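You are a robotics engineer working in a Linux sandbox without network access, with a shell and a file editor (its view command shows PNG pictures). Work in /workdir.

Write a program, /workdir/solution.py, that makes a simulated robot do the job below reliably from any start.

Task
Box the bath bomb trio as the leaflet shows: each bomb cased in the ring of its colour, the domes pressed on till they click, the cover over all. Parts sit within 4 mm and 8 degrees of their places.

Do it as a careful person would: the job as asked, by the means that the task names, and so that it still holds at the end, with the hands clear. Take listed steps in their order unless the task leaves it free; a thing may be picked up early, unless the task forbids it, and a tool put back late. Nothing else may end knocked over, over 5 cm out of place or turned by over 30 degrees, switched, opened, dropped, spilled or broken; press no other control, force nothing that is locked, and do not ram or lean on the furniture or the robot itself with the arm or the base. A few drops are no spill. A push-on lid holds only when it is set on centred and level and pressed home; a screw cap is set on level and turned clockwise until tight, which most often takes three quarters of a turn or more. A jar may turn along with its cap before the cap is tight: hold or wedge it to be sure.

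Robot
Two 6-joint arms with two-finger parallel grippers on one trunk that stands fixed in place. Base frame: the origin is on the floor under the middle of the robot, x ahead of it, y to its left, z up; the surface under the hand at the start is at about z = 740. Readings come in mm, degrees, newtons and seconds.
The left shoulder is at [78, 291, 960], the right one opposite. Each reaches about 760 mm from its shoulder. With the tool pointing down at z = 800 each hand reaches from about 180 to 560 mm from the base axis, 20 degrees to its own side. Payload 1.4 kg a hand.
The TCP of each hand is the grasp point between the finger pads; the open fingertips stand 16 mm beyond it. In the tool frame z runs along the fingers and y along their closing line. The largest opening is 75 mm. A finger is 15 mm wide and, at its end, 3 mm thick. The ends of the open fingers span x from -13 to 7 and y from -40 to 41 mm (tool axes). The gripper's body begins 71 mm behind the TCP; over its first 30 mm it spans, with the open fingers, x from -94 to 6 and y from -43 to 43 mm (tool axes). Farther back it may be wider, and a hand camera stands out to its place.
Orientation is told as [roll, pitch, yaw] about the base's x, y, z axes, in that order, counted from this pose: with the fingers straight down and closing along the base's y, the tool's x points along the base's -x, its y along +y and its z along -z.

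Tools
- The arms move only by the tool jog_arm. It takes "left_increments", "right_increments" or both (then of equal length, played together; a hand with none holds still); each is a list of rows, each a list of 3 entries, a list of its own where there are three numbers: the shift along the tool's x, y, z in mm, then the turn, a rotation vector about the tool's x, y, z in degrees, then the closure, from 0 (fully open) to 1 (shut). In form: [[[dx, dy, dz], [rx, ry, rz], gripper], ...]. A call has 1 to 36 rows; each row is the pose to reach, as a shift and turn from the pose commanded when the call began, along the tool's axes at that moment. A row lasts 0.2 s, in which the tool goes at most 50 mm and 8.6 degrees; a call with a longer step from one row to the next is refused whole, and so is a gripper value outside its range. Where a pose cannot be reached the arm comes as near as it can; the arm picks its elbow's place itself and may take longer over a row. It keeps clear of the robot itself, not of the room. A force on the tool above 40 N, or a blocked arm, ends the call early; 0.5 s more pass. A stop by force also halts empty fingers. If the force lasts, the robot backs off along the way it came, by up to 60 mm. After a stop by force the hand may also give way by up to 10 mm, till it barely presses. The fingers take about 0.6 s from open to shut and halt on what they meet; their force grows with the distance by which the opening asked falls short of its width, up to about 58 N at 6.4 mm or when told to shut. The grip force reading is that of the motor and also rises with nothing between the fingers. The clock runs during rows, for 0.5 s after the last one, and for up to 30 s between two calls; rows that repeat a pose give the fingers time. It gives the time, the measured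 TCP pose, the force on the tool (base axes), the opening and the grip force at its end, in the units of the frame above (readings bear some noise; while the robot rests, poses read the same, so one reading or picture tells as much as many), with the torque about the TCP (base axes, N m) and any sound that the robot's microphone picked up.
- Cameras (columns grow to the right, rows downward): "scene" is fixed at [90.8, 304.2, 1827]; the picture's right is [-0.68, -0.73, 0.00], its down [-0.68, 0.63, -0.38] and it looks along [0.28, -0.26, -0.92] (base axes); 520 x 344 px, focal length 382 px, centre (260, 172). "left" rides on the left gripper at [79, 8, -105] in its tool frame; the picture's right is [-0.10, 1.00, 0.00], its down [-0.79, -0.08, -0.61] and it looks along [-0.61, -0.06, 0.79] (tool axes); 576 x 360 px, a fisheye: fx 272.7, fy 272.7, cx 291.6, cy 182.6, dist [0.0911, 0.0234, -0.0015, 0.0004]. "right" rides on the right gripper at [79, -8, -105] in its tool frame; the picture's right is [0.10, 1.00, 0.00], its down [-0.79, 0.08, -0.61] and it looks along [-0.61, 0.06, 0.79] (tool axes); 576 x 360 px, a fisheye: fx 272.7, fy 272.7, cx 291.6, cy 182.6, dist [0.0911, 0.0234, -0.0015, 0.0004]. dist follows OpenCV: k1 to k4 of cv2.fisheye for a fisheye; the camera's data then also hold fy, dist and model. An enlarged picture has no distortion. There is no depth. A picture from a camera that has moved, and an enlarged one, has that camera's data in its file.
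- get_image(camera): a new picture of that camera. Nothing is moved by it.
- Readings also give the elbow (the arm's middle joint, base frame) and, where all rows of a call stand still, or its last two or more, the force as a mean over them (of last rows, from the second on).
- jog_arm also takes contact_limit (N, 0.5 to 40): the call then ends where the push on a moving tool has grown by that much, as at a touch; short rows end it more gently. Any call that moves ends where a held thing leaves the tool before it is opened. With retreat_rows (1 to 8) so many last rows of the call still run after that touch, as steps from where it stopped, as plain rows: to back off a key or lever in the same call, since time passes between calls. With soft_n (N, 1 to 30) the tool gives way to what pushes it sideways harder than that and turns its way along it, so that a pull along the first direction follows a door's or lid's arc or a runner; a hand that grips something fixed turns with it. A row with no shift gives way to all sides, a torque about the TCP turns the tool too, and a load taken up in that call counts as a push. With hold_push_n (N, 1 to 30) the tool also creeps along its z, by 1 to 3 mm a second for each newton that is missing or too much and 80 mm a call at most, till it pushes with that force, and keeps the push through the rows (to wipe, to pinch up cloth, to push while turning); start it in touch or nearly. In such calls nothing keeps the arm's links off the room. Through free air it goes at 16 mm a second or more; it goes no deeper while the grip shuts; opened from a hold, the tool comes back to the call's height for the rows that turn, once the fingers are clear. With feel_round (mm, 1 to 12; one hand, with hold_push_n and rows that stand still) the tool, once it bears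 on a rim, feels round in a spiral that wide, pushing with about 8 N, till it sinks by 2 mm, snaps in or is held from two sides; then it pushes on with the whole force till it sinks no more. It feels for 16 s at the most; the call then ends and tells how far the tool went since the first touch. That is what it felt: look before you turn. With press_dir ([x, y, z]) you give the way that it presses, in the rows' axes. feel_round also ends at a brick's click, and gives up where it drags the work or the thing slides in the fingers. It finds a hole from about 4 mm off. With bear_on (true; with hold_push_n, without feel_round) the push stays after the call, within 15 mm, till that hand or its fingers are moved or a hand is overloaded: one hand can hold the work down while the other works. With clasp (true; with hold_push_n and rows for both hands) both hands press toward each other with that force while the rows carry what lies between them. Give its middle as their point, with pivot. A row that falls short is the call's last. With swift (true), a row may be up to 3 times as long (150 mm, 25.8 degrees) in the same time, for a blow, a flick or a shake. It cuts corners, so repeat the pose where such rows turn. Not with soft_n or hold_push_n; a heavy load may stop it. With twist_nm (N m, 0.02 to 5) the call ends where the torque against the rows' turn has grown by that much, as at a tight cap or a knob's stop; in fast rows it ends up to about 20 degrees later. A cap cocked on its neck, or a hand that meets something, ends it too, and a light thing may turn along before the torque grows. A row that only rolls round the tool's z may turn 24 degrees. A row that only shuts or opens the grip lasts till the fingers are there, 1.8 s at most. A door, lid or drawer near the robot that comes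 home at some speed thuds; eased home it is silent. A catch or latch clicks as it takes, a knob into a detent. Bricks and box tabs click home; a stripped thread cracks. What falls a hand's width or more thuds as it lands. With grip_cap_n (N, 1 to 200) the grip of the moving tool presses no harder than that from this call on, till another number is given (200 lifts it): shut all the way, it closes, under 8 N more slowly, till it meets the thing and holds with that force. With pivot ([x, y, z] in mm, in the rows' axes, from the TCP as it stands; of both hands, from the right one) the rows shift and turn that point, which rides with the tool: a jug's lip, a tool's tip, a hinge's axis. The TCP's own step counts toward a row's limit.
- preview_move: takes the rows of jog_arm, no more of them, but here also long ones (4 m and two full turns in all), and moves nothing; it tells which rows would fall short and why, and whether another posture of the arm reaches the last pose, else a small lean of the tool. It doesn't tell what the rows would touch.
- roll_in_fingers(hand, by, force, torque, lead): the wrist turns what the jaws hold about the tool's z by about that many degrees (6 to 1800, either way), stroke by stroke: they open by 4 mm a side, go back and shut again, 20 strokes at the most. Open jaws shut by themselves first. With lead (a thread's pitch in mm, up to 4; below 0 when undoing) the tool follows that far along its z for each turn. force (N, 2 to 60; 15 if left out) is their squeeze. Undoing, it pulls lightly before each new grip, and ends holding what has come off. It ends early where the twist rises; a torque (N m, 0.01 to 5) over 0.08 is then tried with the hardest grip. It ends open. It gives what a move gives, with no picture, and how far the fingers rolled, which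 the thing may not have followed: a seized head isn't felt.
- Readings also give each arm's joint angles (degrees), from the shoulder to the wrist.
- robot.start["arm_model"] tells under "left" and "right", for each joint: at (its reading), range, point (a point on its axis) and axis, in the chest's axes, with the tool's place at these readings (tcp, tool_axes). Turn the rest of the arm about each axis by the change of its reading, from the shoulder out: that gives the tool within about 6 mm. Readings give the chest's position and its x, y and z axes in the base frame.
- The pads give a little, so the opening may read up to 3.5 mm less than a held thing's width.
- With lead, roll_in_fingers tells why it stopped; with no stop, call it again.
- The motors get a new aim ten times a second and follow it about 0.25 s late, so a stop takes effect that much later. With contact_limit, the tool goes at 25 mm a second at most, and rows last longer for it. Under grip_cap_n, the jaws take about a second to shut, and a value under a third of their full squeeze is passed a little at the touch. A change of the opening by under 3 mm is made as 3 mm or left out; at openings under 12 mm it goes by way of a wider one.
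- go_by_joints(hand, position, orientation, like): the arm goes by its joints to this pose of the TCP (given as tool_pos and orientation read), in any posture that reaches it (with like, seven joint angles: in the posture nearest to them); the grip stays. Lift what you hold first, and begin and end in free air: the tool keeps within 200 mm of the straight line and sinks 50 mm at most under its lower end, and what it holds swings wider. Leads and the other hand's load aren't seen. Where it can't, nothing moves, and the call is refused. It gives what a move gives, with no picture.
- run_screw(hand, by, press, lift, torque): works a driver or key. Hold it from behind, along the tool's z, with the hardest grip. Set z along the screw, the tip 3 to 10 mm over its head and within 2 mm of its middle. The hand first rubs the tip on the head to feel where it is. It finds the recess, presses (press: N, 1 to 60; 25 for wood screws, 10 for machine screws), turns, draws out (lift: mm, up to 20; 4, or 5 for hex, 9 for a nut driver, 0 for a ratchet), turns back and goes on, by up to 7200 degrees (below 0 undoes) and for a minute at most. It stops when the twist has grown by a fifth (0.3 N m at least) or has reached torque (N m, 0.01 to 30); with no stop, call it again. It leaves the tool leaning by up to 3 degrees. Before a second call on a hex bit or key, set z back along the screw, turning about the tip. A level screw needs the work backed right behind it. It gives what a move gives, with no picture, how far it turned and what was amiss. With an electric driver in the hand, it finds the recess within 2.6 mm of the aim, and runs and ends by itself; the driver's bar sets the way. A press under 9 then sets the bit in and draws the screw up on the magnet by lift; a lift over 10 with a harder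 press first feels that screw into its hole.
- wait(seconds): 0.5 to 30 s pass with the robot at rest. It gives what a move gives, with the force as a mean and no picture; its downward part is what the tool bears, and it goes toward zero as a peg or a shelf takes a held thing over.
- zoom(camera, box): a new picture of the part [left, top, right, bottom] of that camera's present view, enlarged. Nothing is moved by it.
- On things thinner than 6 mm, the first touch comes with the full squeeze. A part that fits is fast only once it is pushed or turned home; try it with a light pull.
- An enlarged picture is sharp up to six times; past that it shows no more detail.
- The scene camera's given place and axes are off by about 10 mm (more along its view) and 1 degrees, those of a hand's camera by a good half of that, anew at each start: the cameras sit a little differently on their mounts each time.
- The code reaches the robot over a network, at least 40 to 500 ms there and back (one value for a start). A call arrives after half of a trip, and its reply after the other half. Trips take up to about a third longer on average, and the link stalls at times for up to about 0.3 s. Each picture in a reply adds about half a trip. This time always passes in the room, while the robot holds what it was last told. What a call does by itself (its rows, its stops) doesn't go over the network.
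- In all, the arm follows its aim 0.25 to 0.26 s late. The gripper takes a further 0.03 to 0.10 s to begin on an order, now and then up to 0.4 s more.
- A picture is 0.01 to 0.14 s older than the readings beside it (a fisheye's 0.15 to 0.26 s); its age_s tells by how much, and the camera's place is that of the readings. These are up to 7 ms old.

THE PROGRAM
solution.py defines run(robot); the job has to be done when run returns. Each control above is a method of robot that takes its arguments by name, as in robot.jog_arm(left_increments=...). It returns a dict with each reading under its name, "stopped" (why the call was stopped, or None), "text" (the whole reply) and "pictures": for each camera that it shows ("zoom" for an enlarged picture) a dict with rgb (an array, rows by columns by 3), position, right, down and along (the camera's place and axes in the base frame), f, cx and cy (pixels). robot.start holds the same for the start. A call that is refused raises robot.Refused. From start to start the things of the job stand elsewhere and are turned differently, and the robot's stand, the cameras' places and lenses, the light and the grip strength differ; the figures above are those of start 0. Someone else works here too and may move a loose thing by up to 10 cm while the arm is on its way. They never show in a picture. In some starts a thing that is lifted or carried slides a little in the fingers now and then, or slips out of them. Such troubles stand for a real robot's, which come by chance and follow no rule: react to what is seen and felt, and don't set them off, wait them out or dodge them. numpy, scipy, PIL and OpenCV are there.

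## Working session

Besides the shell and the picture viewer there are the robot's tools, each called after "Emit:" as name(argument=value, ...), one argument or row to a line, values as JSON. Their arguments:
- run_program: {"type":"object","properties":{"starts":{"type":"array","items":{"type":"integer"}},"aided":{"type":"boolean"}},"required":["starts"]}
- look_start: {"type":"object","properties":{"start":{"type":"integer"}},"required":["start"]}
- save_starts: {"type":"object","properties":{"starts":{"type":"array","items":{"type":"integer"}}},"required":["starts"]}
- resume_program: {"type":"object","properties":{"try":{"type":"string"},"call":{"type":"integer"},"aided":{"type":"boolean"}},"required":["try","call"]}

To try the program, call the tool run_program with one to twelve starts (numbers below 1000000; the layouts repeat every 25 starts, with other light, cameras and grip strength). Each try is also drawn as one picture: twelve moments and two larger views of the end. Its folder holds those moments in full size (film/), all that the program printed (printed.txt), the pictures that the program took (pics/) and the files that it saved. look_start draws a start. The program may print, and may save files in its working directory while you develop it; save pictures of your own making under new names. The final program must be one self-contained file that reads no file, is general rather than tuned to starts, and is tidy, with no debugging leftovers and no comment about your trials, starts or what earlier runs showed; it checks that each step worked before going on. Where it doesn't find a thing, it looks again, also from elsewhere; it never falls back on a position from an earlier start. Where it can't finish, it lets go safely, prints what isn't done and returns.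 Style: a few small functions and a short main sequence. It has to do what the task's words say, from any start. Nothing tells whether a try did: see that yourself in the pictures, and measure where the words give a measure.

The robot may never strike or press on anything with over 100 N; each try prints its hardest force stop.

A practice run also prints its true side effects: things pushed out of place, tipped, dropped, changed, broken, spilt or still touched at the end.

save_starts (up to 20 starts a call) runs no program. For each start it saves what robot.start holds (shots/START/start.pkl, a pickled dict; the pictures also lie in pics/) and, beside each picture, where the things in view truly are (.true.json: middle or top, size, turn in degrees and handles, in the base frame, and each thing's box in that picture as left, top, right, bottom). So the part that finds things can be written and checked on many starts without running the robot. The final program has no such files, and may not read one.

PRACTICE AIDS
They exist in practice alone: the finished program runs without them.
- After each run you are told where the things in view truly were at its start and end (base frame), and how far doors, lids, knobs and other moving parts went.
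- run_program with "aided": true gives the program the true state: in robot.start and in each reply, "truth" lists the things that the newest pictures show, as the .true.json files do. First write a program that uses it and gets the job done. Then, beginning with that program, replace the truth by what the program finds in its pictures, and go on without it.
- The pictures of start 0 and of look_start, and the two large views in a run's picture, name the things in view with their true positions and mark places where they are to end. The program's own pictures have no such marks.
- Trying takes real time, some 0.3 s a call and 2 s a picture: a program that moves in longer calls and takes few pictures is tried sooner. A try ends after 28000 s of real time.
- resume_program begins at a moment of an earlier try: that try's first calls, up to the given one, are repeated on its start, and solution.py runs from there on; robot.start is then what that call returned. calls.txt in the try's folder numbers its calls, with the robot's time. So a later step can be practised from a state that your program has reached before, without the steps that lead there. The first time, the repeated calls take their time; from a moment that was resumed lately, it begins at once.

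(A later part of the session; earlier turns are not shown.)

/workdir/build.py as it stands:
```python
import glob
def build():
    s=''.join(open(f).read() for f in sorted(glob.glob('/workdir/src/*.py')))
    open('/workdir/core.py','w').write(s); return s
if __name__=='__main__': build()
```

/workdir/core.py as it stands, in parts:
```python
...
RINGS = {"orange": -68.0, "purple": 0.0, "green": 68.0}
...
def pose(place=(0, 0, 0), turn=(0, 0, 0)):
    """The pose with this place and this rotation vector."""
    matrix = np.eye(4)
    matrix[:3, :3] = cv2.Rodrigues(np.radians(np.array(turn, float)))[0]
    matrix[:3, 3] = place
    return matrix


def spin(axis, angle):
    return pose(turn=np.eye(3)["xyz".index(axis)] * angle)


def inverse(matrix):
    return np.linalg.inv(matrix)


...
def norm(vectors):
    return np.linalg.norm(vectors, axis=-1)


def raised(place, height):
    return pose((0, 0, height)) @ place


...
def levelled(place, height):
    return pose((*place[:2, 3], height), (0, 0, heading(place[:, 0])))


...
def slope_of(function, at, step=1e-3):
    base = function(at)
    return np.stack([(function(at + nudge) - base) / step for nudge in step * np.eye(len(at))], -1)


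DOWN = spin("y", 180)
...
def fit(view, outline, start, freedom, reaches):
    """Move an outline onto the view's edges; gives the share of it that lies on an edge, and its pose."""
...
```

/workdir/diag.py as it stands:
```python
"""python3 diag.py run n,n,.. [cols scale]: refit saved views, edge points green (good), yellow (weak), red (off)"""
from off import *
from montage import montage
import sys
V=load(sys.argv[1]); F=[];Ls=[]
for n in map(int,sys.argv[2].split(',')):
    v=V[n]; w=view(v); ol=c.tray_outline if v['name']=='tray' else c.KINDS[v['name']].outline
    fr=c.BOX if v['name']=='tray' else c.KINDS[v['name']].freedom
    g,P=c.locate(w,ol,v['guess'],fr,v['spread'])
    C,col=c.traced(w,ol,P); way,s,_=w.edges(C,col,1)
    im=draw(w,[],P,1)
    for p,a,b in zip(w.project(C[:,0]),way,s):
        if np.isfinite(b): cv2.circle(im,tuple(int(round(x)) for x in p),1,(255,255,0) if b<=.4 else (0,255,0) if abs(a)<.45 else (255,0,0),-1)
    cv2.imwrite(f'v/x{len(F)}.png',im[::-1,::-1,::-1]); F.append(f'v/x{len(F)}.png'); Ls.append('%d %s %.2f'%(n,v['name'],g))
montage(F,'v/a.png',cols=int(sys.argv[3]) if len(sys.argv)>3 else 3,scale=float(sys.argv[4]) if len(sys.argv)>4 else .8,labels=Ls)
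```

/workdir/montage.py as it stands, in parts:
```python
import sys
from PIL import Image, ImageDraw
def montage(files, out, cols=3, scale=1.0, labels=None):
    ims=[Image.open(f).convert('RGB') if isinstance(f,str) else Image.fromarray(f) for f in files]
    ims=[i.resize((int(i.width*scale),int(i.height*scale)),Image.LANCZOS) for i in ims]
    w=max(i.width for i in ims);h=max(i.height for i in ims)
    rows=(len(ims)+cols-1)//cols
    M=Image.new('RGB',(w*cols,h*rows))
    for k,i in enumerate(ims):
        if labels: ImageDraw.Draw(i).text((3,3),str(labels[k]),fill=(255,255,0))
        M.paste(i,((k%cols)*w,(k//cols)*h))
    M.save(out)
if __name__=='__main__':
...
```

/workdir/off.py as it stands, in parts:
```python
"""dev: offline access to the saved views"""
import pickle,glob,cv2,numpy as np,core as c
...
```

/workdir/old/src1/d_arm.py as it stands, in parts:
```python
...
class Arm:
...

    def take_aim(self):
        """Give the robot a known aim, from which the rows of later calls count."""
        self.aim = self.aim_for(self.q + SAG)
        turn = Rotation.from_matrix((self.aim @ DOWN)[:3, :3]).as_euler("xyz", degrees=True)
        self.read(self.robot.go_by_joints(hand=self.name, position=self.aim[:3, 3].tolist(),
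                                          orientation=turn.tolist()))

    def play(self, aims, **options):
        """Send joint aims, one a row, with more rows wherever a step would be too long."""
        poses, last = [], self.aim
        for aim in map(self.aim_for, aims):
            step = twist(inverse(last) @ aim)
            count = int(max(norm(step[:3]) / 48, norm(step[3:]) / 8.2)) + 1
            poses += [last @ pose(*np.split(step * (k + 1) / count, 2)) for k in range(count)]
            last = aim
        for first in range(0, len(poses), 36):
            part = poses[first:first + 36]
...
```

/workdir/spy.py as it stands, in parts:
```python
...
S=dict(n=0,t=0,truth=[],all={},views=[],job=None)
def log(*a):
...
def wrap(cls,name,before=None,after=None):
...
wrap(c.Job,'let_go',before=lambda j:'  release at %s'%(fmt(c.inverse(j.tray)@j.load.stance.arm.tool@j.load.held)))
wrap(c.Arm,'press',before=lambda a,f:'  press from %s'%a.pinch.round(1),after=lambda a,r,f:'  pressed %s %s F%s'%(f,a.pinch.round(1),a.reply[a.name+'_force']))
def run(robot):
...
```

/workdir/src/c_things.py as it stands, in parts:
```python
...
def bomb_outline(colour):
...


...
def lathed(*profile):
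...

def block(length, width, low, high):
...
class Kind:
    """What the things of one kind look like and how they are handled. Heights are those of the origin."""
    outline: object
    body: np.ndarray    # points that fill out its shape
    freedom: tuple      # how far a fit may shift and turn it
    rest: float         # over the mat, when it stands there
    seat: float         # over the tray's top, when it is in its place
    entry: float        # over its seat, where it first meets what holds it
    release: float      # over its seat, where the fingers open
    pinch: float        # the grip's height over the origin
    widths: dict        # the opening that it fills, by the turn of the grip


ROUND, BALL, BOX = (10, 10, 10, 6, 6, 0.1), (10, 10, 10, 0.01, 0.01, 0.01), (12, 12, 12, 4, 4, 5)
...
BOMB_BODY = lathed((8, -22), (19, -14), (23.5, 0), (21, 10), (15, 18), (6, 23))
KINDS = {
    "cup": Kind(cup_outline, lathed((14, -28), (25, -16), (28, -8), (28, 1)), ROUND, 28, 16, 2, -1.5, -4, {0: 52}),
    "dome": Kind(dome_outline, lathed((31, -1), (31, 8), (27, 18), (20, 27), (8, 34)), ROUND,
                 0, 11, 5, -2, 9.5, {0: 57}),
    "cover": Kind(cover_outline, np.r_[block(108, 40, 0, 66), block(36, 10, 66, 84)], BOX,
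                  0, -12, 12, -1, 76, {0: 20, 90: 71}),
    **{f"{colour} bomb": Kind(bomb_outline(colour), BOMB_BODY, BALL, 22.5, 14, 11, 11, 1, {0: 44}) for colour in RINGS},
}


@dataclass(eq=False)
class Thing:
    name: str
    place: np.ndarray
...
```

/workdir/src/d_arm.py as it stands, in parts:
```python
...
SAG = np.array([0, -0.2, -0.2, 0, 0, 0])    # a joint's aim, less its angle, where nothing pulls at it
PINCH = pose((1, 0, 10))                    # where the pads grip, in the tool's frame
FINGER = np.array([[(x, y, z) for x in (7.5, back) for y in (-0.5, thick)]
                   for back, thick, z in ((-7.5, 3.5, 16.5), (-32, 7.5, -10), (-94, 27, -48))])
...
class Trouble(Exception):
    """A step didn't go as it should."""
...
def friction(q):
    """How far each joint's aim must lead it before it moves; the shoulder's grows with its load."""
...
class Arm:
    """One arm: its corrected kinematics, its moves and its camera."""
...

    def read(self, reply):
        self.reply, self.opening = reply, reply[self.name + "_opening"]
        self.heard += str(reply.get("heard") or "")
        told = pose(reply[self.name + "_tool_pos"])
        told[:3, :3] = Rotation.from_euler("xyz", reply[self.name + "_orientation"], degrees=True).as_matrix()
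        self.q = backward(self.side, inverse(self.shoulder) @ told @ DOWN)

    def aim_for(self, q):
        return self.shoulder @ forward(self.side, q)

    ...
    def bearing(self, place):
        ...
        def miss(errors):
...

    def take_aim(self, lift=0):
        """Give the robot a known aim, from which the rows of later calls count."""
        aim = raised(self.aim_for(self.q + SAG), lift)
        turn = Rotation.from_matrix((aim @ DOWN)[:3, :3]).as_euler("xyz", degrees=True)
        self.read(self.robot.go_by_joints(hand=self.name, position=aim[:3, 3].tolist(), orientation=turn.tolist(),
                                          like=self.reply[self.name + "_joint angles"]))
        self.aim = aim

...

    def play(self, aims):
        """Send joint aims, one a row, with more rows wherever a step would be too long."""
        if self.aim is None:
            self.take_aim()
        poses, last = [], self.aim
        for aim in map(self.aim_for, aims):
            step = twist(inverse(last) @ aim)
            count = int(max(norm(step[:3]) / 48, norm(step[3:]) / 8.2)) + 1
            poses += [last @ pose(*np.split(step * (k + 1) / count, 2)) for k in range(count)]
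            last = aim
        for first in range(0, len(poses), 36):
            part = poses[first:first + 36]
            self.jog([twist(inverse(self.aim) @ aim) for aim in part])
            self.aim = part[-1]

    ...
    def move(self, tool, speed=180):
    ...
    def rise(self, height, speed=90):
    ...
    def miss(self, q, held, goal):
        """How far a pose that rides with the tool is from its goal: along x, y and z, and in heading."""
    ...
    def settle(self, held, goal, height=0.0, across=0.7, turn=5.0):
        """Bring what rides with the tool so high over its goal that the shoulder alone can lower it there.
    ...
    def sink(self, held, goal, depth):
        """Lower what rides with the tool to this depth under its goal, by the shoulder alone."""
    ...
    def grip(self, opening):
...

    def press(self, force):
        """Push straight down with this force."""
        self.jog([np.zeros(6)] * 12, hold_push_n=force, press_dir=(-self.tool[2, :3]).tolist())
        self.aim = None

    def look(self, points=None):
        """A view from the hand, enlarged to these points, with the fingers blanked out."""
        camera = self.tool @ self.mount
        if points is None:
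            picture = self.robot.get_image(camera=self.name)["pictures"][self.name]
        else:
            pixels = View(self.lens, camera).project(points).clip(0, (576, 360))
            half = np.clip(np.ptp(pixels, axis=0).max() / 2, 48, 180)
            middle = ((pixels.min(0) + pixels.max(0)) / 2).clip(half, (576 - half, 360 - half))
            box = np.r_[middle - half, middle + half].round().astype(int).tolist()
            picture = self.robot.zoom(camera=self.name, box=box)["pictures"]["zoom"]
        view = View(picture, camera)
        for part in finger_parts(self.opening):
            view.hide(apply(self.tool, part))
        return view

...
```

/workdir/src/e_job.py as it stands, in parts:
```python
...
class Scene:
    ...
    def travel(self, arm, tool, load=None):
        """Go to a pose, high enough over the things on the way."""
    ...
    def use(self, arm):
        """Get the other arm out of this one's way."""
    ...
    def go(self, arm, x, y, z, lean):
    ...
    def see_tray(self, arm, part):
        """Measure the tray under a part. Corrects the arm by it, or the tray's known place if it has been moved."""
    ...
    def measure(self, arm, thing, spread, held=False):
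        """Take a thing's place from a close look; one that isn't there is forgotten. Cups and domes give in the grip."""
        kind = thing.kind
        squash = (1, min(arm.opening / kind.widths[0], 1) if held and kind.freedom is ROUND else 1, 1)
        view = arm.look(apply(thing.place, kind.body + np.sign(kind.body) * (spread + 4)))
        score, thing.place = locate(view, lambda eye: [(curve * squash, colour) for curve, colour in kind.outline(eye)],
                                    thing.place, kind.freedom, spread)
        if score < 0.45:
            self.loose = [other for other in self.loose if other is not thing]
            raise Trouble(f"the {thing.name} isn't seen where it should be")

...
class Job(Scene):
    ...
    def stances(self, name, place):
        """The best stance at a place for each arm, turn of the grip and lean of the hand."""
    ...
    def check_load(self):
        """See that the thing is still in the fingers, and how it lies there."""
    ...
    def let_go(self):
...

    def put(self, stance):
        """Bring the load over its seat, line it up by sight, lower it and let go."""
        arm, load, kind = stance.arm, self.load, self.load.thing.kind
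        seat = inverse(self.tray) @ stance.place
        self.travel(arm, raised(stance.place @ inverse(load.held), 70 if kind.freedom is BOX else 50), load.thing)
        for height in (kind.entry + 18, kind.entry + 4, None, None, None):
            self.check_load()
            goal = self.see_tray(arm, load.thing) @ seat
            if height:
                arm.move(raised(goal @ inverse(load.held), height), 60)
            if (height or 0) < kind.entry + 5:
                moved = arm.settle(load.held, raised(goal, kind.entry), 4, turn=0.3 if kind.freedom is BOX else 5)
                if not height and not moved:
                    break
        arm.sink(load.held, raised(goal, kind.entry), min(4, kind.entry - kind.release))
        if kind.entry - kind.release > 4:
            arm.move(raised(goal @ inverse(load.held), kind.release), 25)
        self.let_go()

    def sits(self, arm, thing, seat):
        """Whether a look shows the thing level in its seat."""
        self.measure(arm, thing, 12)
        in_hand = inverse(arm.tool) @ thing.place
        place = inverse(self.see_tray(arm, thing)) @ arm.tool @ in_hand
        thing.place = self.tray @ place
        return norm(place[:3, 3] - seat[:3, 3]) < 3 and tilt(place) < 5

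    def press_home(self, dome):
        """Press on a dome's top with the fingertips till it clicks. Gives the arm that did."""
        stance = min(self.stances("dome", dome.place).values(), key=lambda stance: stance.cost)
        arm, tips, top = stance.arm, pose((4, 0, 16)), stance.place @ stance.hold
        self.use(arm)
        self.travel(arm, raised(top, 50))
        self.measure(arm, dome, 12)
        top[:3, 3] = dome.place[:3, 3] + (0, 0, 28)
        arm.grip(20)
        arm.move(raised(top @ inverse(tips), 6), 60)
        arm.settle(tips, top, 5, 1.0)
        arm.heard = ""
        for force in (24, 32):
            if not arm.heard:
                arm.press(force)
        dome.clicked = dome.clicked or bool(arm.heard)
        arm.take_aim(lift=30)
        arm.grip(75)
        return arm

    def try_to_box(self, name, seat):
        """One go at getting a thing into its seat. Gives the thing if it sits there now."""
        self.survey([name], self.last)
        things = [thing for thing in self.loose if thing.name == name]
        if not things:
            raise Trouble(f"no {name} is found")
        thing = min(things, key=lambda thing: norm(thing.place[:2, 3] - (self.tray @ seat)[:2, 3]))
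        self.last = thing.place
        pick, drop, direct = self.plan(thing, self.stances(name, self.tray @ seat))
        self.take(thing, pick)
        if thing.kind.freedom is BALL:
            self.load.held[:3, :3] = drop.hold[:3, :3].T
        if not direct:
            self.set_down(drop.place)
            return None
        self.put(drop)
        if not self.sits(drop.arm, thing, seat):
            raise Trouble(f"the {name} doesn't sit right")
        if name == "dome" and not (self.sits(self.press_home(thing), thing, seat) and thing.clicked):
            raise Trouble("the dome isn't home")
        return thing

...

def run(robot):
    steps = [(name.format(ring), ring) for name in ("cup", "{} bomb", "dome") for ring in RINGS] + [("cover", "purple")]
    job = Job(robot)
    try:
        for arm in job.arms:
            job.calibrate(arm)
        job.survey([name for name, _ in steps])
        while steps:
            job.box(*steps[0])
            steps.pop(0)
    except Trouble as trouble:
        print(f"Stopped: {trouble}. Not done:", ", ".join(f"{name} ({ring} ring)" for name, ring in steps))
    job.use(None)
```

```bash
cd /workdir; python3 - <<'E'
s=open('src/d_arm.py').read()
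s=s.replace('''PINCH = pose((1, 0, 10))                    # where the pads grip, in the tool's frame
''','''STIFFNESS = np.array([1.4, 1.4, 1.4, 0.175, 0.175, 0.175])    # of the joints, in N m a degree
PINCH = pose((1, 0, 10))                    # where the pads grip, in the tool's frame
TIPS = pose((5, 0, 16))                     # where the fingertips press
''')
old=s[s.index("    def read(self, reply):"):s.index("    def aim_for")]
new=old+'''    def call(self, control, **arguments):
        try:
            return getattr(self.robot, control)(**arguments)
        except self.robot.Refused as refusal:
            raise Trouble(f"refused: {refusal}") from None

'''
s=s.replace(old,new)
old=s[s.index("    def take_aim"):s.index("    def play")]
new='''    def take_aim(self):
        """Give the robot a known aim, from which the rows of later calls count."""
        aim = self.aim_for(self.q + SAG)
        turn = Rotation.from_matrix((aim @ DOWN)[:3, :3]).as_euler("xyz", degrees=True)
        self.read(self.call("go_by_joints", hand=self.name, position=aim[:3, 3].tolist(), orientation=turn.tolist(),
                            like=self.reply[self.name + "_joint angles"]))
        self.aim = aim

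    def jog(self, steps, **options):
        rows = [[step[:3].tolist(), step[3:].tolist(), self.closure] for step in steps]
        self.read(self.call("jog_arm", **{self.name + "_increments": rows}, **options))
        if self.reply["stopped"]:
            self.aim = None
            raise Trouble(self.reply["stopped"])

'''
s=s.replace(old,new)
old=s[s.index("    def press(self"):s.index("    def look")]
new='''    def press(self, goal):
        """Push straight down with the fingertips, harder and harder till something clicks. Tells whether it did."""
        q, self.heard = self.q, ""
        levers = slope_of(lambda q: self.miss(q, TIPS, goal), q)[2] * 0.0573    # in m
        for force in (6, 12, 17, 21, 25, 29):
            lead = -force * levers / STIFFNESS
            self.play([q + SAG + lead + friction(q) * lead.clip(-1, 1)] * 3)
            if self.heard or norm(self.miss(self.q, TIPS, goal)[:3]) > 8:
                break
        self.play([q + SAG + lead / 2, q + SAG])
        return bool(self.heard)

'''
s=s.replace(old,new)
s=s.replace('self.robot.get_image(camera=self.name)','self.call("get_image", camera=self.name)').replace('self.robot.zoom(camera=self.name, box=box)','self.call("zoom", camera=self.name, box=box)')
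open('src/d_arm.py','w').write(s)

s=open('src/c_things.py').read()
s=s.replace("0, 11, 5, -2, 9.5, {0: 57}),","0, 11, 5, 1, 9.5, {0: 57}),")
open('src/c_things.py','w').write(s)

s=open('src/e_job.py').read()
s=s.replace('''one that isn't there is forgotten. Cups and domes give in the grip."""''','''one that isn't there is forgotten. A cup gives in the grip."""''')
s=s.replace("if held and kind.freedom is ROUND else 1",'if held and thing.name == "cup" else 1')
old=s[s.index("    def put(self"):s.index("    def sits")]
new='''    def sight(self, seat):
        """Look at the load and at the tray; gives where the seat is."""
        self.check_load()
        return self.see_tray(self.load.stance.arm, self.load.thing) @ seat

    def over_cup(self, arm, seat):
        """The seat, shifted as its cup stands: that has some play in its ring."""
        tray = self.see_tray(arm, self.load.thing)
        cup = Thing("cup", tray @ levelled(seat, KINDS["cup"].seat))
        score, place = fit(arm.look(cup.body), cup_outline, cup.place, (3, 3, *[0.01] * 4), (3, 2, 1.5, 1, 1))
        if score < 0.3:
            raise Trouble("the cup isn't seen in its ring")
        return pose((inverse(tray) @ place)[:3, 3] * (1, 1, 0) - seat[:3, 3] * (1, 1, 0)) @ seat

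    def enter(self, seat):
        """Line the load up just over its seat and dip it in. Tells whether it went in."""
        arm, load, kind = self.load.stance.arm, self.load, self.load.thing.kind
        for _ in range(4):
            entry = raised(self.sight(seat), kind.entry)
            if not arm.settle(load.held, entry, 4, turn=0.3 if kind.freedom is BOX else 5):
                break
        depth = min(4, kind.entry - kind.release)
        arm.sink(load.held, entry, depth)
        return arm.miss(arm.q, load.held, entry)[2] < 2 - depth or depth < 4

    def put(self, stance):
        """Bring the load over its seat, line it up by sight, lower it and let go."""
        arm, load, kind = stance.arm, self.load, self.load.thing.kind
        seat = inverse(self.tray) @ stance.place
        self.travel(arm, raised(stance.place @ inverse(load.held), kind.stops[0]), load.thing)
        if load.thing.name == "dome":
            seat = self.over_cup(arm, seat)
        for height in kind.stops[1:]:
            arm.move(raised(self.sight(seat) @ inverse(load.held), height), 60)
        outward = inverse(self.tray)[:3, :3] @ spin("z", arm.bearing(stance.place))[:3, 0]
        if not any(self.enter(pose(shift * outward) @ seat) for shift in (0, -1, 1)):
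            raise Trouble(f"the {load.thing.name} doesn't go in")
        if kind.entry - kind.release > 4:
            arm.move(raised(self.sight(seat) @ inverse(load.held), kind.release), 25)
        self.let_go()

'''
s=s.replace(old,new)
old=s[s.index("    def press_home"):s.index("    def try_to_box")]
new='''    def press_home(self, dome):
        """Press on a dome's top with the fingertips till it clicks. Gives the arm that did."""
        stance = min(self.stances("dome", dome.place).values(), key=lambda stance: stance.cost)
        arm, top = stance.arm, stance.place @ stance.hold
        self.use(arm)
        self.travel(arm, raised(top, 50))
        self.measure(arm, dome, 12)
        top[:3, 3] = dome.place[:3, 3] + (0, 0, 30.5)
        arm.grip(20)
        arm.move(raised(top @ inverse(TIPS), 6), 60)
        arm.settle(TIPS, top, 4, 1.0)
        arm.sink(TIPS, top, 2)
        dome.clicked = arm.press(top) or dome.clicked
        arm.rise(30, 60)
        arm.grip(75)
        return arm

'''
s=s.replace(old,new)
open('src/e_job.py','w').write(s)

s=open('src/c_things.py').read()
s=s.replace('''    entry: float        # over its seat, where it first meets what holds it
''','''    stops: tuple        # over its seat, where the hand looks on the way down
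    entry: float        # over its seat, where it first meets what holds it
''')
old=s[s.index("KINDS = {"):s.index("@dataclass(eq=False)")]
new='''KINDS = {
    "cup": Kind(cup_outline, lathed((14, -28), (25, -16), (28, -8), (28, 1)), ROUND,
                28, 16, (50, 20, 6), 2, -1.5, -4, {0: 52}),
    "dome": Kind(dome_outline, lathed((31, -1), (31, 8), (27, 18), (20, 27), (8, 34)), ROUND,
                 0, 11, (50, 22, 9), 5, 1, 9.5, {0: 57}),
    "cover": Kind(cover_outline, np.r_[block(108, 40, 0, 66), block(36, 10, 66, 84)], BOX,
                  0, -12, (75, 60, 30, 16), 12, -1, 76, {0: 20, 90: 71}),
    **{f"{colour} bomb": Kind(bomb_outline(colour), BOMB_BODY, BALL, 22.5, 14, (45, 15), 11, 11, 1, {0: 44})
       for colour in RINGS},
}


'''
s=s.replace(old,new)
open('src/c_things.py','w').write(s)

s=open('spy.py').read()
old=s[s.index("wrap(c.Arm,'press'"):s.index("def run(robot)")]
new='''wrap(c.Arm,'press',before=lambda a,g:'  press from %s'%a.miss(a.q,c.TIPS,g).round(1),after=lambda a,r,g:'  PRESSED %s %s'%(r,a.miss(a.q,c.TIPS,g).round(1)))
wrap(c.Job,'over_cup',after=lambda j,r,a,s:'  cup at %s'%r[:2,3].round(1))
wrap(c.Job,'enter',after=lambda j,r,s:'  ENTER %s %s'%(j.load.thing.name,r))
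_play=c.Arm.play
def play(a,aims):
    _play(a,aims); f=sys._getframe(1)
    if f.f_code.co_name=='press':
        R=c.spin('z',-a.bearing(a.tool))[:3,:3]; log('     f',f.f_locals['force'],'off',(R@a.miss(a.q,c.TIPS,f.f_locals['goal'])[:3]).round(1),'F',(R@a.reply[a.name+'_force']).round(1),'dq',(a.q-f.f_locals['q']).round(1))
    f=f.f_back
    if f.f_code.co_name=='settle':
        L=f.f_locals; R=c.spin('z',-a.bearing(a.tool))[:3,:3]; log('     settle',(R@L['off'][:3]).round(1),L['off'][3].round(1),'step',L['step'][[1,3,4,5]].round(2),'got',(a.q-S['q'])[[1,3,4,5]].round(2))
def play0(a,aims):
    S['q']=a.q.copy()
_jog=c.Arm.jog
def jog(a,steps,**k):
    S['q']=a.q.copy(); _jog(a,steps,**k)
c.Arm.play=play; c.Arm.jog=jog
'''
s=s.replace(old,new)
open('spy.py','w').write(s)
E
python3 build.py; python3 -c "import spy"; cat > summ.py <<'E'
"""python3 summ.py 023: one block for each try of a run"""
import sys,glob,re
for d in sorted(glob.glob(f'/workdir/runs/{sys.argv[1]}_*')):
    o=[]
    for l in open(d+'/log.txt'):
        t=l[:5].strip(); w=l[5:].split()
        if not w: continue
        if w[0]=='BOX': o.append('|'+(w[1][0] if w[2]!='bomb' else 'b')+('v' if w[1]=='cover' else ''))
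        elif w[0]=='TROUBLE': o.append(f' [{t}: '+' '.join(w[1:])[:60]+'] ')
        elif w[0]=='PLAN' and 'RELAY' in l: o.append('R')
        elif w[0]=='ENTER' and w[-1]=='False': o.append('x')
        elif w[0]=='PRESSED': o.append('+' if w[1]=='True' else '-')
        elif w[0] in('STOPPED','REFUSED','CRASH'): o.append(f' <{t}: '+' '.join(w)[:70]+'> ')
        elif w[0]=='HEARD' and w[1]!='snap': o.append(f' <{t}: {" ".join(w[1:])}> ')
        elif w[0]=='END': o.append(f' END {t}')
    print(d.split('/')[-1][4:],''.join(o))
E
```

```text
(no output)
```

Emit:
run_program(
  starts=[0,21,5,12,20,22],
  aided=true,
)

```text
start 0: the program ran to its end; ended at 1453 s after 849 calls; force stops 0; side effects: none; picture: runs/023_start0/film.png
truly, at the start (base frame, mm): gift tray middle [363.0, -28.0, 755.0], turned -154.0 degrees; case cup middle [295.0, 159.0, 760.0], turned 153.0 degrees; small bath bomb middle [576.0, 327.0, 762.0], turned 104.0 degrees; case cup middle [345.0, 434.0, 757.0], turned 153.0 degrees; small bath bomb middle [444.0, 347.0, 768.0], turned 59.0 degrees; case cup middle [309.0, 319.0, 760.0], turned 38.0 degrees; small bath bomb middle [399.0, 180.0, 772.0], turned -90.0 degrees; ribboned cover middle [552.0, -366.0, 788.0], turned -170.0 degrees; case dome middle [327.0, -163.0, 762.0], turned 105.0 degrees; case dome middle [307.0, -260.0, 762.0], turned 80.0 degrees; case dome middle [352.0, -363.0, 762.0], turned 115.0 degrees; bath bomb board middle [399.0, -10.0, 747.0], turned -90.0 degrees; bath bomb leaflet middle [697.0, 21.0, 873.0], turned -85.0 degrees
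truly, at the end (base frame, mm): gift tray middle [365.0, -27.0, 755.0], turned -154.0 degrees; case cup middle [424.0, 2.0, 766.0], turned 143.0 degrees; small bath bomb middle [424.0, 2.0, 778.0], turned 91.0 degrees; case cup middle [305.0, -57.0, 766.0], turned 146.0 degrees; small bath bomb middle [363.0, -27.0, 778.0], turned 47.0 degrees; case cup middle [364.0, -28.0, 766.0], turned 36.0 degrees; small bath bomb middle [305.0, -58.0, 778.0], turned -94.0 degrees; ribboned cover middle [420.0, -210.0, 788.0], turned -119.0 degrees; case dome middle [424.0, 2.0, 790.0], turned 118.0 degrees; case dome middle [364.0, -28.0, 790.0], turned 116.0 degrees; case dome middle [305.0, -57.0, 790.0], turned 176.0 degrees
cover, purple ring: the tray isn't seen where it was
cover, purple ring: the tray isn't seen where it was
cover, purple ring: the tray isn't seen where it was
cover, purple ring: the tray isn't seen where it was
cover, purple ring: the tray isn't seen where it was
cover, purple ring: the tray isn't seen where it was
cover, purple ring: the tray isn't seen where it was
Stopped: the cover won't go into its place. Not done: cover (purple ring)

start 21: the program ran to its end; ended at 656 s after 439 calls; force stops 0; side effects: none; picture: runs/023_start21/film.png
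truly, at the start (base frame, mm): gift tray middle [374.0, 37.0, 755.0], turned 0.0 degrees; case cup middle [542.0, 113.0, 760.0], turned -174.0 degrees; small bath bomb middle [541.0, 396.0, 768.0], turned 31.0 degrees; case cup middle [451.0, 410.0, 760.0], turned -21.0 degrees; small bath bomb middle [353.0, 428.0, 768.0], turned -179.0 degrees; case cup middle [575.0, 466.0, 754.0], turned 171.0 degrees; small bath bomb middle [399.0, 125.0, 768.0], turned -162.0 degrees; ribboned cover middle [512.0, -242.0, 788.0], turned -92.0 degrees; case dome middle [283.0, -94.0, 762.0], turned -29.0 degrees; case dome middle [288.0, -245.0, 762.0], turned -41.0 degrees; case dome middle [473.0, -455.0, 756.0], turned 44.0 degrees; bath bomb board middle [391.0, 45.0, 747.0], turned -90.0 degrees
truly, at the end (base frame, mm): gift tray middle [374.0, 38.0, 755.0], turned 0.0 degrees; case cup middle [305.0, 38.0, 766.0], turned 160.0 degrees; small bath bomb middle [304.0, 38.0, 778.0], turned 7.0 degrees; case cup middle [373.0, 38.0, 766.0], turned -61.0 degrees; small bath bomb middle [373.0, 38.0, 778.0], turned 134.0 degrees; case cup middle [440.0, 39.0, 766.0], turned 120.0 degrees; small bath bomb middle [441.0, 38.0, 778.0], turned -171.0 degrees; ribboned cover middle [512.0, -242.0, 788.0], turned -92.0 degrees; case dome middle [305.0, 38.0, 790.0], turned 0.0 degrees; case dome middle [289.0, -248.0, 762.0], turned -41.0 degrees; case dome middle [473.0, -455.0, 756.0], turned 44.0 degrees
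dome, purple ring: stopped in row 4 (right hand): the held thing left the tool; the commanded pose is now the measured one
Stopped: the right arm fell short. Not done: dome (purple ring), dome (green ring), cover (purple ring)

start 5: the program ran to its end; ended at 1491 s after 769 calls; force stops 0; side effects: none; picture: runs/023_start5/film.png
truly, at the start (base frame, mm): gift tray middle [539.0, -88.0, 755.0], turned -90.0 degrees; case cup middle [447.0, -182.0, 760.0], turned -144.0 degrees; small bath bomb middle [573.0, 268.0, 768.0], turned -141.0 degrees; case cup middle [679.0, 249.0, 754.0], turned -167.0 degrees; small bath bomb middle [394.0, 298.0, 768.0], turned 24.0 degrees; case cup middle [486.0, 401.0, 754.0], turned -55.0 degrees; small bath bomb middle [445.0, 16.0, 768.0], turned -170.0 degrees; ribboned cover middle [629.0, -433.0, 788.0], turned -72.0 degrees; case dome middle [473.0, -278.0, 762.0], turned -90.0 degrees; case dome middle [395.0, -366.0, 762.0], turned -131.0 degrees; case dome middle [446.0, -463.0, 762.0], turned -76.0 degrees
truly, at the end (base frame, mm): gift tray middle [539.0, -88.0, 755.0], turned -90.0 degrees; case cup middle [539.0, -20.0, 766.0], turned -132.0 degrees; small bath bomb middle [538.0, -21.0, 778.0], turned 159.0 degrees; case cup middle [770.0, 265.0, 754.0], turned -166.0 degrees; small bath bomb middle [540.0, -88.0, 774.0], turned -45.0 degrees; case cup middle [538.0, -157.0, 766.0], turned 174.0 degrees; small bath bomb middle [539.0, -156.0, 778.0], turned -148.0 degrees; ribboned cover middle [629.0, -433.0, 788.0], turned -72.0 degrees; case dome middle [539.0, -20.0, 790.0], turned -32.0 degrees; case dome middle [362.0, -366.0, 762.0], turned -132.0 degrees; case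 dome middle [446.0, -463.0, 762.0], turned -76.0 degrees
cup, purple ring: the cup isn't seen where it should be
purple bomb, purple ring: the purple bomb doesn't sit right
dome, purple ring: the cup isn't seen in its ring
dome, purple ring: the cup isn't seen in its ring
dome, purple ring: the cup isn't seen in its ring
dome, purple ring: the cup isn't seen in its ring
dome, purple ring: the cup isn't seen in its ring
dome, purple ring: the cup isn't seen in its ring
dome, purple ring: the cup isn't seen in its ring
dome, purple ring: the cup isn't seen in its ring
Stopped: the dome won't go into its place. Not done: dome (purple ring), dome (green ring), cover (purple ring)

start 12: the program ran to its end; ended at 1652 s after 1117 calls; force stops 0; side effects: none; picture: runs/023_start12/film.png
truly, at the start (base frame, mm): gift tray middle [549.0, 40.0, 755.0], turned -90.0 degrees; case cup middle [411.0, 232.0, 760.0], turned 67.0 degrees; small bath bomb middle [677.0, 406.0, 762.0], turned -13.0 degrees; case cup middle [431.0, 444.0, 760.0], turned -85.0 degrees; small bath bomb middle [416.0, 330.0, 768.0], turned -87.0 degrees; case cup middle [597.0, 499.0, 754.0], turned 101.0 degrees; small bath bomb middle [448.0, 124.0, 768.0], turned -129.0 degrees; ribboned cover middle [594.0, -245.0, 788.0], turned -90.0 degrees; case dome middle [420.0, -23.0, 762.0], turned -89.0 degrees; case dome middle [497.0, -253.0, 762.0], turned 105.0 degrees; case dome middle [464.0, -340.0, 762.0], turned -25.0 degrees; bath bomb board middle [499.0, 40.0, 747.0], turned -90.0 degrees
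truly, at the end (base frame, mm): gift tray middle [552.0, 37.0, 755.0], turned -89.0 degrees; case cup middle [550.0, 104.0, 766.0], turned 61.0 degrees; small bath bomb middle [550.0, 105.0, 778.0], turned -111.0 degrees; case cup middle [550.0, 36.0, 766.0], turned -149.0 degrees; small bath bomb middle [551.0, 36.0, 778.0], turned -145.0 degrees; case cup middle [555.0, -30.0, 768.0], turned 18.0 degrees; small bath bomb middle [552.0, -32.0, 780.0], turned -158.0 degrees; ribboned cover middle [552.0, 45.0, 800.0], turned -89.0 degrees; case dome middle [550.0, 104.0, 790.0], turned -109.0 degrees; case dome middle [550.0, 36.0, 790.0], turned 177.0 degrees; case dome middle [552.0, -32.0, 791.0], turned 61.0 degrees
cup, purple ring: the cup doesn't sit right
dome, green ring: the dome doesn't go in
cover, purple ring: the tray isn't seen where it was
cover, purple ring: the cover doesn't sit right
cover, purple ring: the tray isn't seen where it was
cover, purple ring: the tray isn't seen where it was
cover, purple ring: the cover doesn't sit right
cover, purple ring: the tray isn't seen where it was
cover, purple ring: the tray isn't seen where it was
cover, purple ring: stopped in row 8 (left hand): the held thing left the tool; the commanded pose is now the measured one
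Stopped: the cover won't go into its place. Not done: cover (purple ring)

start 20: the program ran to its end; ended at 287 s after 153 calls; force stops 0; side effects: none; picture: runs/023_start20/film.png
truly, at the start (base frame, mm): gift tray middle [376.0, -105.0, 755.0], turned -90.0 degrees; case cup middle [220.0, -18.0, 760.0], turned -116.0 degrees; small bath bomb middle [249.0, 260.0, 768.0], turned 173.0 degrees; case cup middle [525.0, 257.0, 754.0], turned 148.0 degrees; small bath bomb middle [253.0, 131.0, 768.0], turned 68.0 degrees; case cup middle [475.0, 172.0, 760.0], turned -91.0 degrees; small bath bomb middle [294.0, 32.0, 768.0], turned -9.0 degrees; ribboned cover middle [452.0, -498.0, 788.0], turned 65.0 degrees; case dome middle [249.0, -130.0, 762.0], turned 32.0 degrees; case dome middle [309.0, -355.0, 762.0], turned 98.0 degrees; case dome middle [201.0, -573.0, 756.0], turned -2.0 degrees; bath bomb board middle [326.0, -105.0, 747.0], turned -90.0 degrees; bath bomb leaflet middle [659.0, -130.0, 873.0], turned -75.0 degrees
truly, at the end (base frame, mm): gift tray middle [376.0, -105.0, 755.0], turned -90.0 degrees; case cup middle [220.0, -18.0, 760.0], turned -116.0 degrees; small bath bomb middle [249.0, 260.0, 768.0], turned 173.0 degrees; case cup middle [525.0, 257.0, 754.0], turned 148.0 degrees; small bath bomb middle [253.0, 131.0, 768.0], turned 68.0 degrees; case cup middle [475.0, 172.0, 760.0], turned -91.0 degrees; small bath bomb middle [294.0, 32.0, 768.0], turned -9.0 degrees; ribboned cover middle [452.0, -498.0, 788.0], turned 65.0 degrees; case dome middle [249.0, -130.0, 762.0], turned 32.0 degrees; case dome middle [309.0, -355.0, 762.0], turned 98.0 degrees; case dome middle [201.0, -573.0,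 756.0], turned -2.0 degrees; bath bomb board middle [326.0, -105.0, 747.0], turned -90.0 degrees
cup, orange ring: the left arm fell short
cup, orange ring: the right arm fell short
cup, orange ring: the right arm fell short
cup, orange ring: the left arm fell short
cup, orange ring: the right arm fell short
cup, orange ring: the right arm fell short
cup, orange ring: the right arm fell short
cup, orange ring: the left arm fell short
Stopped: the cup won't go into its place. Not done: cup (orange ring), cup (purple ring), cup (green ring), orange bomb (orange ring), purple bomb (purple ring), green bomb (green ring), dome (orange ring), dome (purple ring), dome (green ring), cover (purple ring)

start 22: the program ran to its end; ended at 1630 s after 944 calls; force stops 0; side effects: trio dome is still touched; picture: runs/023_start22/film.png
truly, at the start (base frame, mm): gift tray middle [549.0, -60.0, 755.0], turned -90.0 degrees; case cup middle [633.0, 128.0, 760.0], turned 8.0 degrees; small bath bomb middle [418.0, 235.0, 768.0], turned 89.0 degrees; case cup middle [564.0, 259.0, 760.0], turned -141.0 degrees; small bath bomb middle [589.0, 397.0, 762.0], turned -6.0 degrees; case cup middle [407.0, 306.0, 760.0], turned 30.0 degrees; small bath bomb middle [466.0, -102.0, 768.0], turned 114.0 degrees; ribboned cover middle [599.0, -296.0, 788.0], turned -96.0 degrees; case dome middle [406.0, -222.0, 762.0], turned -95.0 degrees; case dome middle [525.0, -503.0, 760.0], turned -159.0 degrees; case dome middle [392.0, -417.0, 762.0], turned -64.0 degrees; bath bomb board middle [499.0, -60.0, 747.0], turned -90.0 degrees
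truly, at the end (base frame, mm): gift tray middle [545.0, -60.0, 755.0], turned -88.0 degrees; case cup middle [541.0, 8.0, 766.0], turned -3.0 degrees; small bath bomb middle [541.0, 8.0, 778.0], turned 116.0 degrees; case cup middle [544.0, -61.0, 766.0], turned -143.0 degrees; small bath bomb middle [545.0, -60.0, 778.0], turned -69.0 degrees; case cup middle [548.0, -128.0, 766.0], turned 53.0 degrees; small bath bomb middle [547.0, -128.0, 778.0], turned 153.0 degrees; ribboned cover middle [599.0, -296.0, 788.0], turned -96.0 degrees; case dome middle [263.0, -441.0, 1000.0], turned -72.0 degrees; case dome middle [525.0, -503.0, 760.0], turned -159.0 degrees; case dome middle [392.0, -417.0, 762.0], turned -63.0 degrees
dome, orange ring: the dome isn't home
dome, orange ring: the dome isn't home
dome, orange ring: the dome isn't home
dome, orange ring: the right hand can't reach there
Stopped: the right hand can't reach there. Not done: dome (orange ring), dome (purple ring), dome (green ring), cover (purple ring)
```

```bash
cd /workdir; python3 summ.py 023
```

```text
start0 |c|c|c|b|b|b|d+|d+|d+|cv [805: the tray isn't seen where it was]  [868: the tray isn't seen where it was]  [969: the tray isn't seen where it was]  [1059: the tray isn't seen where it was]  [1145: the tray isn't seen where it was] x [1323: the tray isn't seen where it was]  [1383: the tray isn't seen where it was] R END 1452
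start12 |c|c [257: the cup doesn't sit right] |c|b|b|b|d+|dx+|dxxx [960: the dome doesn't go in] +|cv [1146: the tray isn't seen where it was]  [1259: the cover doesn't sit right]  [1316: the tray isn't seen where it was]  [1357: the tray isn't seen where it was]  [1473: the cover doesn't sit right]  [1529: the tray isn't seen where it was]  [1578: the tray isn't seen where it was]  <1642: STOPPED stopped in row 8 (left hand): the held thing left the tool; th>  [1642: stopped in row 8 (left hand): the held thing left the tool; ]  END 1652
start20 |c [158: the left arm fell short]  [180: the right arm fell short]  [189: the right arm fell short]  [210: the left arm fell short]  [230: the right arm fell short]  [243: the right arm fell short]  [254: the right arm fell short]  [274: the left arm fell short]  END 286
start21 |c|c|c|b|b|b|d+|d <644: STOPPED stopped in row 4 (right hand): the held thing left the tool; t>  [644: stopped in row 4 (right hand): the held thing left the tool;]  END 656
start22 |c|cR|cR|b|b|b|dxx- [1068: the dome isn't home] - [1247: the dome isn't home] xx- [1531: the dome isn't home]  [1612: the right hand can't reach there]  END 1629
start5 |c|cR [259: the cup isn't seen where it should be] R|c|b|b [689: the purple bomb doesn't sit right] |b|d+|d [988: the cup isn't seen in its ring]  [1054: the cup isn't seen in its ring]  [1143: the cup isn't seen in its ring]  [1212: the cup isn't seen in its ring]  [1272: the cup isn't seen in its ring]  [1328: the cup isn't seen in its ring]  [1394: the cup isn't seen in its ring]  [1458: the cup isn't seen in its ring]  END 1490
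```

```bash
cd /workdir; cut -c1-140 runs/023_start0/log.txt | grep -v settle | sed -n '/BOX dome green/,$p' | head -75
```

```text
 646 BOX dome green call 392 cpu 39
 646 
 646  PLAN r r299 lean15 swing0 c0.0 w57 -> r r338 lean15 swing0 c0.0 w57 
 657    161 meas_dome 0.68 (347.9 -371.1 749.9|-0.7 1.3) d(-3.4 -2.7 -1.5)  T(352, -363, 762) t0
 660    162 meas_dome 0.89 (347.4 -370.8 750.0|-0.2 1.7) d(-0.5 0.2 0.2)  T(352, -363, 762) t0
 664    163 meas_dome 0.76 (347.6 -370.4 750.1|-0.1 1.7) d(0.1 0.5 0.1)  T(352, -363, 762) t0
 669    164 meas_dome 0.75 (352.0 -370.9 776.8|-1.9 2.4) d(4.7 0.7 -3.9) op55.2 T(352, -363, 793) t0
 679    165 read_tray 0.93 (360.0 -31.3 764.3|0.0 -0.3|-155.7) d(0.2 0.1 0.3)  T(363, -28, 755) t0 y-154
 679   cup at [67.   0.3]
 679    166 meas_dome 0.83 (297.7 -60.0 824.6|0.0 0.7) d(-0.6 -0.3 0.6) op55.2 T(299, -60, 844) t2 rel(71.6 0.7)
 679    167 read_tray 1.00 (360.0 -31.3 764.2|0.0 -0.3|-155.7) d(0.2 0.1 0.2)  T(363, -28, 755) t0 y-154
 684    168 meas_dome 0.89 (297.1 -61.6 800.6|1.5 0.8) d(-3.9 -0.2 3.6) op58.0 T(301, -59, 817) t1 rel(69.3 0.7)
 684    169 read_tray 1.00 (360.0 -31.2 764.6|-0.3 -0.4|-155.7) d(0.1 0.0 0.6)  T(363, -28, 755) t0 y-154
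 687    170 meas_dome 0.77 (298.2 -59.6 782.6|0.1 -0.4) d(-0.3 -0.0 0.3) op58.0 T(302, -58, 799) t1 rel(68.0 0.2)
 687    171 read_tray 1.00 (359.7 -30.7 764.2|-0.4 -0.3|-155.6) d(0.3 -0.5 0.2)  T(363, -28, 755) t0 y-154
 700    172 meas_dome 0.78 (300.0 -58.3 782.7|-0.1 -0.8) d(0.1 -0.0 -0.1) op58.0 T(303, -56, 799) t1 rel(66.2 -1.1)
 700    173 read_tray 1.00 (360.0 -31.3 763.6|-0.2 -0.4|-155.7) d(0.2 0.1 -0.4)  T(363, -28, 755) t0 y-154
 700   over [ 1.   0.8  3.5 -0. ]
 703   sunk [-1.7 -2.3 -4.5 -0.1]
 703   ENTER dome True
 703   release at (69.6 1.8 10.8|-0.9 0.1)
 708    174 meas_dome 0.81 (297.5 -61.2 775.2|0.2 0.5) d(0.2 0.1 0.4)  T(300, -59, 791) t0 rel(70.2 0.2)
 708    175 read_tray 1.00 (360.5 -31.5 763.4|0.2 -0.1|-155.8) d(-0.2 0.5 -0.6)  T(363, -28, 755) t0 y-154
 708  SEAT dome (1.7 1.3 0.7|-0.3 -0.6) True
 712    176 meas_dome 0.79 (297.0 -61.0 775.4|0.1 0.4) d(-0.1 0.0 -0.3)  T(300, -59, 791) t0 rel(70.2 0.2)
 723   over [ 2.3  1.3  5.9 -0.2]
 725   sunk [ 1.  -0.6  1.  -0.2]
 725   press from [ 1.  -0.6  1.  -0.2]
 726      f 6 off [-0.8 -1.1  0. ] F [-0.9 -0.2  9.2] dq [-0.   0.2  0.   0.1 -0.  -0. ]
 728      f 12 off [-1.5 -0.4 -0.7] F [-1.8 -0.6 15.4] dq [ 0.1  0.3  0.   0.2 -0.   0. ]
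 729    HEARD snap
 729      f 17 off [-2.2  0.1 -2. ] F [-0.1  0.2 19.2] dq [ 0.2  0.5  0.1  0.2 -0.   0. ]
 730      f 17 off [ 0.5 -1.4 -0.1] F [-1.8 -0.9  2. ] dq [-0.   0.2  0.  -0.2  0.   0.1]
 730   PRESSED True [ 1.3 -0.6 -0.1 -0.3]
 734    177 meas_dome 0.83 (297.4 -60.9 774.2|0.1 0.2) d(0.4 -0.2 -1.1)  T(301, -59, 790) t0 rel(69.3 0.7)
 734    178 read_tray 1.00 (360.1 -31.5 763.8|0.2 -0.0|-155.7) d(0.2 0.4 -0.2)  T(363, -28, 755) t0 y-154
 734  SEAT dome (1.3 0.8 -0.8|0.0 -0.2) True
 734 BOX cover purple call 446 cpu 42
 734 
 734  PLAN r r500 lean15 swing18 c0.1 w20 -> r r402 lean15 swing-17 c0.1 w20 
 743    179 meas_cover 0.97 (547.4 -375.5 747.7|-0.5 1.3|9.2) d(-6.8 1.7 0.4)  T(552, -366, 788) t0 y-170
 746    180 meas_cover 0.90 (547.7 -375.5 747.7|-0.6 1.4|9.3) d(0.3 -0.0 0.0)  T(552, -366, 788) t0 y-170
 752    181 meas_cover 0.84 (547.7 -375.6 748.0|-0.7 1.4|9.3) d(-0.0 -0.1 0.2)  T(552, -366, 788) t0 y-170
 757    182 meas_cover 0.89 (543.3 -374.8 773.9|0.8 1.3|9.5) d(-0.4 0.1 -0.5) op19.7 T(549, -366, 814) t1 y-169
 768    183 meas_cover 0.82 (359.7 -32.1 826.4|-0.5 -0.1|24.2) d(0.5 -0.2 0.3) op19.7 T(362, -31, 873) t1 y-155 rel(2.2 2.3)
 768    184 read_tray 0.62 (359.2 -30.2 764.0|0.0 0.3|-155.6) d(0.4 -1.2 0.0)  T(363, -28, 755) t0 y-154
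 771    185 meas_cover 0.80 (359.6 -31.6 809.9|0.3 0.4|24.2) d(0.1 0.2 -0.2) op19.7 T(362, -29, 857) t0 y-155 rel(1.3 0.5)
 771    186 read_tray 0.57 (360.0 -31.0 763.7|0.1 0.3|-155.7) d(0.1 -0.2 -0.3)  T(363, -28, 755) t0 y-154
 775    187 meas_cover 0.84 (359.6 -31.8 780.2|0.2 0.4|24.2) d(0.0 -0.1 0.1) op19.7 T(362, -29, 827) t0 y-155 rel(1.3 0.5)
 775    188 read_tray 0.55 (360.3 -31.0 763.7|0.1 0.3|-155.7) d(-0.2 -0.1 -0.3)  T(363, -28, 755) t0 y-154
 779    189 meas_cover 0.91 (359.5 -32.3 765.9|0.3 0.6|24.3) d(-0.2 -0.1 0.1) op19.7 T(362, -29, 812) t0 y-154 rel(1.3 0.5)
 779    190 read_tray 0.51 (371.2 -26.3 763.7|0.2 0.0|-155.7) d(-12.0 0.1 -0.3)  T(363, -28, 755) t0 y-154
 792    191 meas_cover 0.84 (364.5 -28.6 766.2|-1.3 -0.2|24.3) d(0.2 0.0 -0.1) op19.7 T(370, -25, 813) t2 y-155 rel(-7.6 0.4)
 792    192 read_tray 0.46 (356.1 -32.7 763.1|0.0 0.2|-155.8) d(4.3 -0.2 -0.9)  T(363, -28, 755) t0 y-154
 805    193 meas_cover 0.87 (359.4 -32.5 766.3|-0.2 0.6|24.3) d(-0.1 -0.1 0.1) op19.7 T(364, -29, 812) t1 y-155 rel(-0.5 1.3)
 805    194 read_tray 0.43 (357.2 -32.0 764.2|0.2 0.2|-155.7) d(3.1 -0.4 0.2)  T(363, -28, 755) t0 y-154
 805  TROUBLE the tray isn't seen where it was
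 821   release at (-26.7 389.4 -17.4|-0.7 -1.2)
 828 
 828  PLAN r r490 lean15 swing18 c1.2 w20 -> r r402 lean15 swing-17 c1.9 w20 
 830    195 meas_cover 0.82 (544.8 -376.1 747.1|-0.5 1.3|9.1) d(-0.1 -1.0 0.5)  T(552, -364, 788) t0 y-170
 833    196 meas_cover 0.85 (544.5 -376.0 746.9|-0.4 1.3|9.2) d(-0.3 0.1 -0.2)  T(552, -364, 788) t0 y-170
 841    197 meas_cover 0.84 (544.5 -376.1 747.0|-0.5 1.4|9.2) d(-0.0 -0.0 0.1)  T(552, -364, 788) t0 y-170
 847    198 meas_cover 0.89 (540.7 -375.8 772.5|0.9 1.3|9.4) d(-0.6 0.1 -0.5) op19.7 T(550, -365, 814) t1 y-170
 857    199 meas_cover 0.84 (360.3 -31.7 825.2|-0.3 -0.0|24.1) d(0.6 -0.1 0.1) op19.7 T(365, -28, 871) t1 y-155 rel(-1.8 0.9)
 857    200 read_tray 0.64 (357.7 -32.5 764.5|0.1 0.3|-155.7) d(2.8 0.2 0.5)  T(363, -28, 755) t0 y-154
 861    201 meas_cover 0.81 (358.6 -32.3 809.9|0.4 0.4|24.2) d(0.1 0.1 -0.2) op19.7 T(363, -30, 856) t0 y-155 rel(0.9 1.8)
 861    202 read_tray 0.62 (358.3 -31.3 764.0|0.1 0.3|-155.6) d(1.7 -0.5 -0.0)  T(363, -28, 755) t0 y-154
 864    203 meas_cover 0.84 (358.7 -31.6 779.6|0.4 0.4|24.1) d(-0.1 -0.1 0.1) op19.7 T(362, -29, 826) t0 y-155 rel(1.3 0.5)
 864    204 read_tray 0.51 (359.1 -31.0 764.2|-0.1 0.2|-155.6) d(0.9 -0.5 0.2)  T(363, -28, 755) t0 y-154
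 868    205 meas_cover 0.88 (358.7 -32.5 765.0|0.3 0.5|24.1) d(-0.1 -0.1 0.1) op19.7 T(362, -30, 811) t1 y-155 rel(1.8 1.4)
 868    206 read_tray 0.41 (359.3 -31.0 764.1|0.0 0.2|-155.6) d(0.7 -0.5 0.1)  T(363, -28, 755) t0 y-154
 868  TROUBLE the tray isn't seen where it was
 884   release at (-22.4 388.3 -17.5|-0.9 -1.1)
 891 
```

```bash
cd /workdir; python3 diag.py 023_start0 184,188,190,194,206,193 3 1.0
```

```text
(no output)
```

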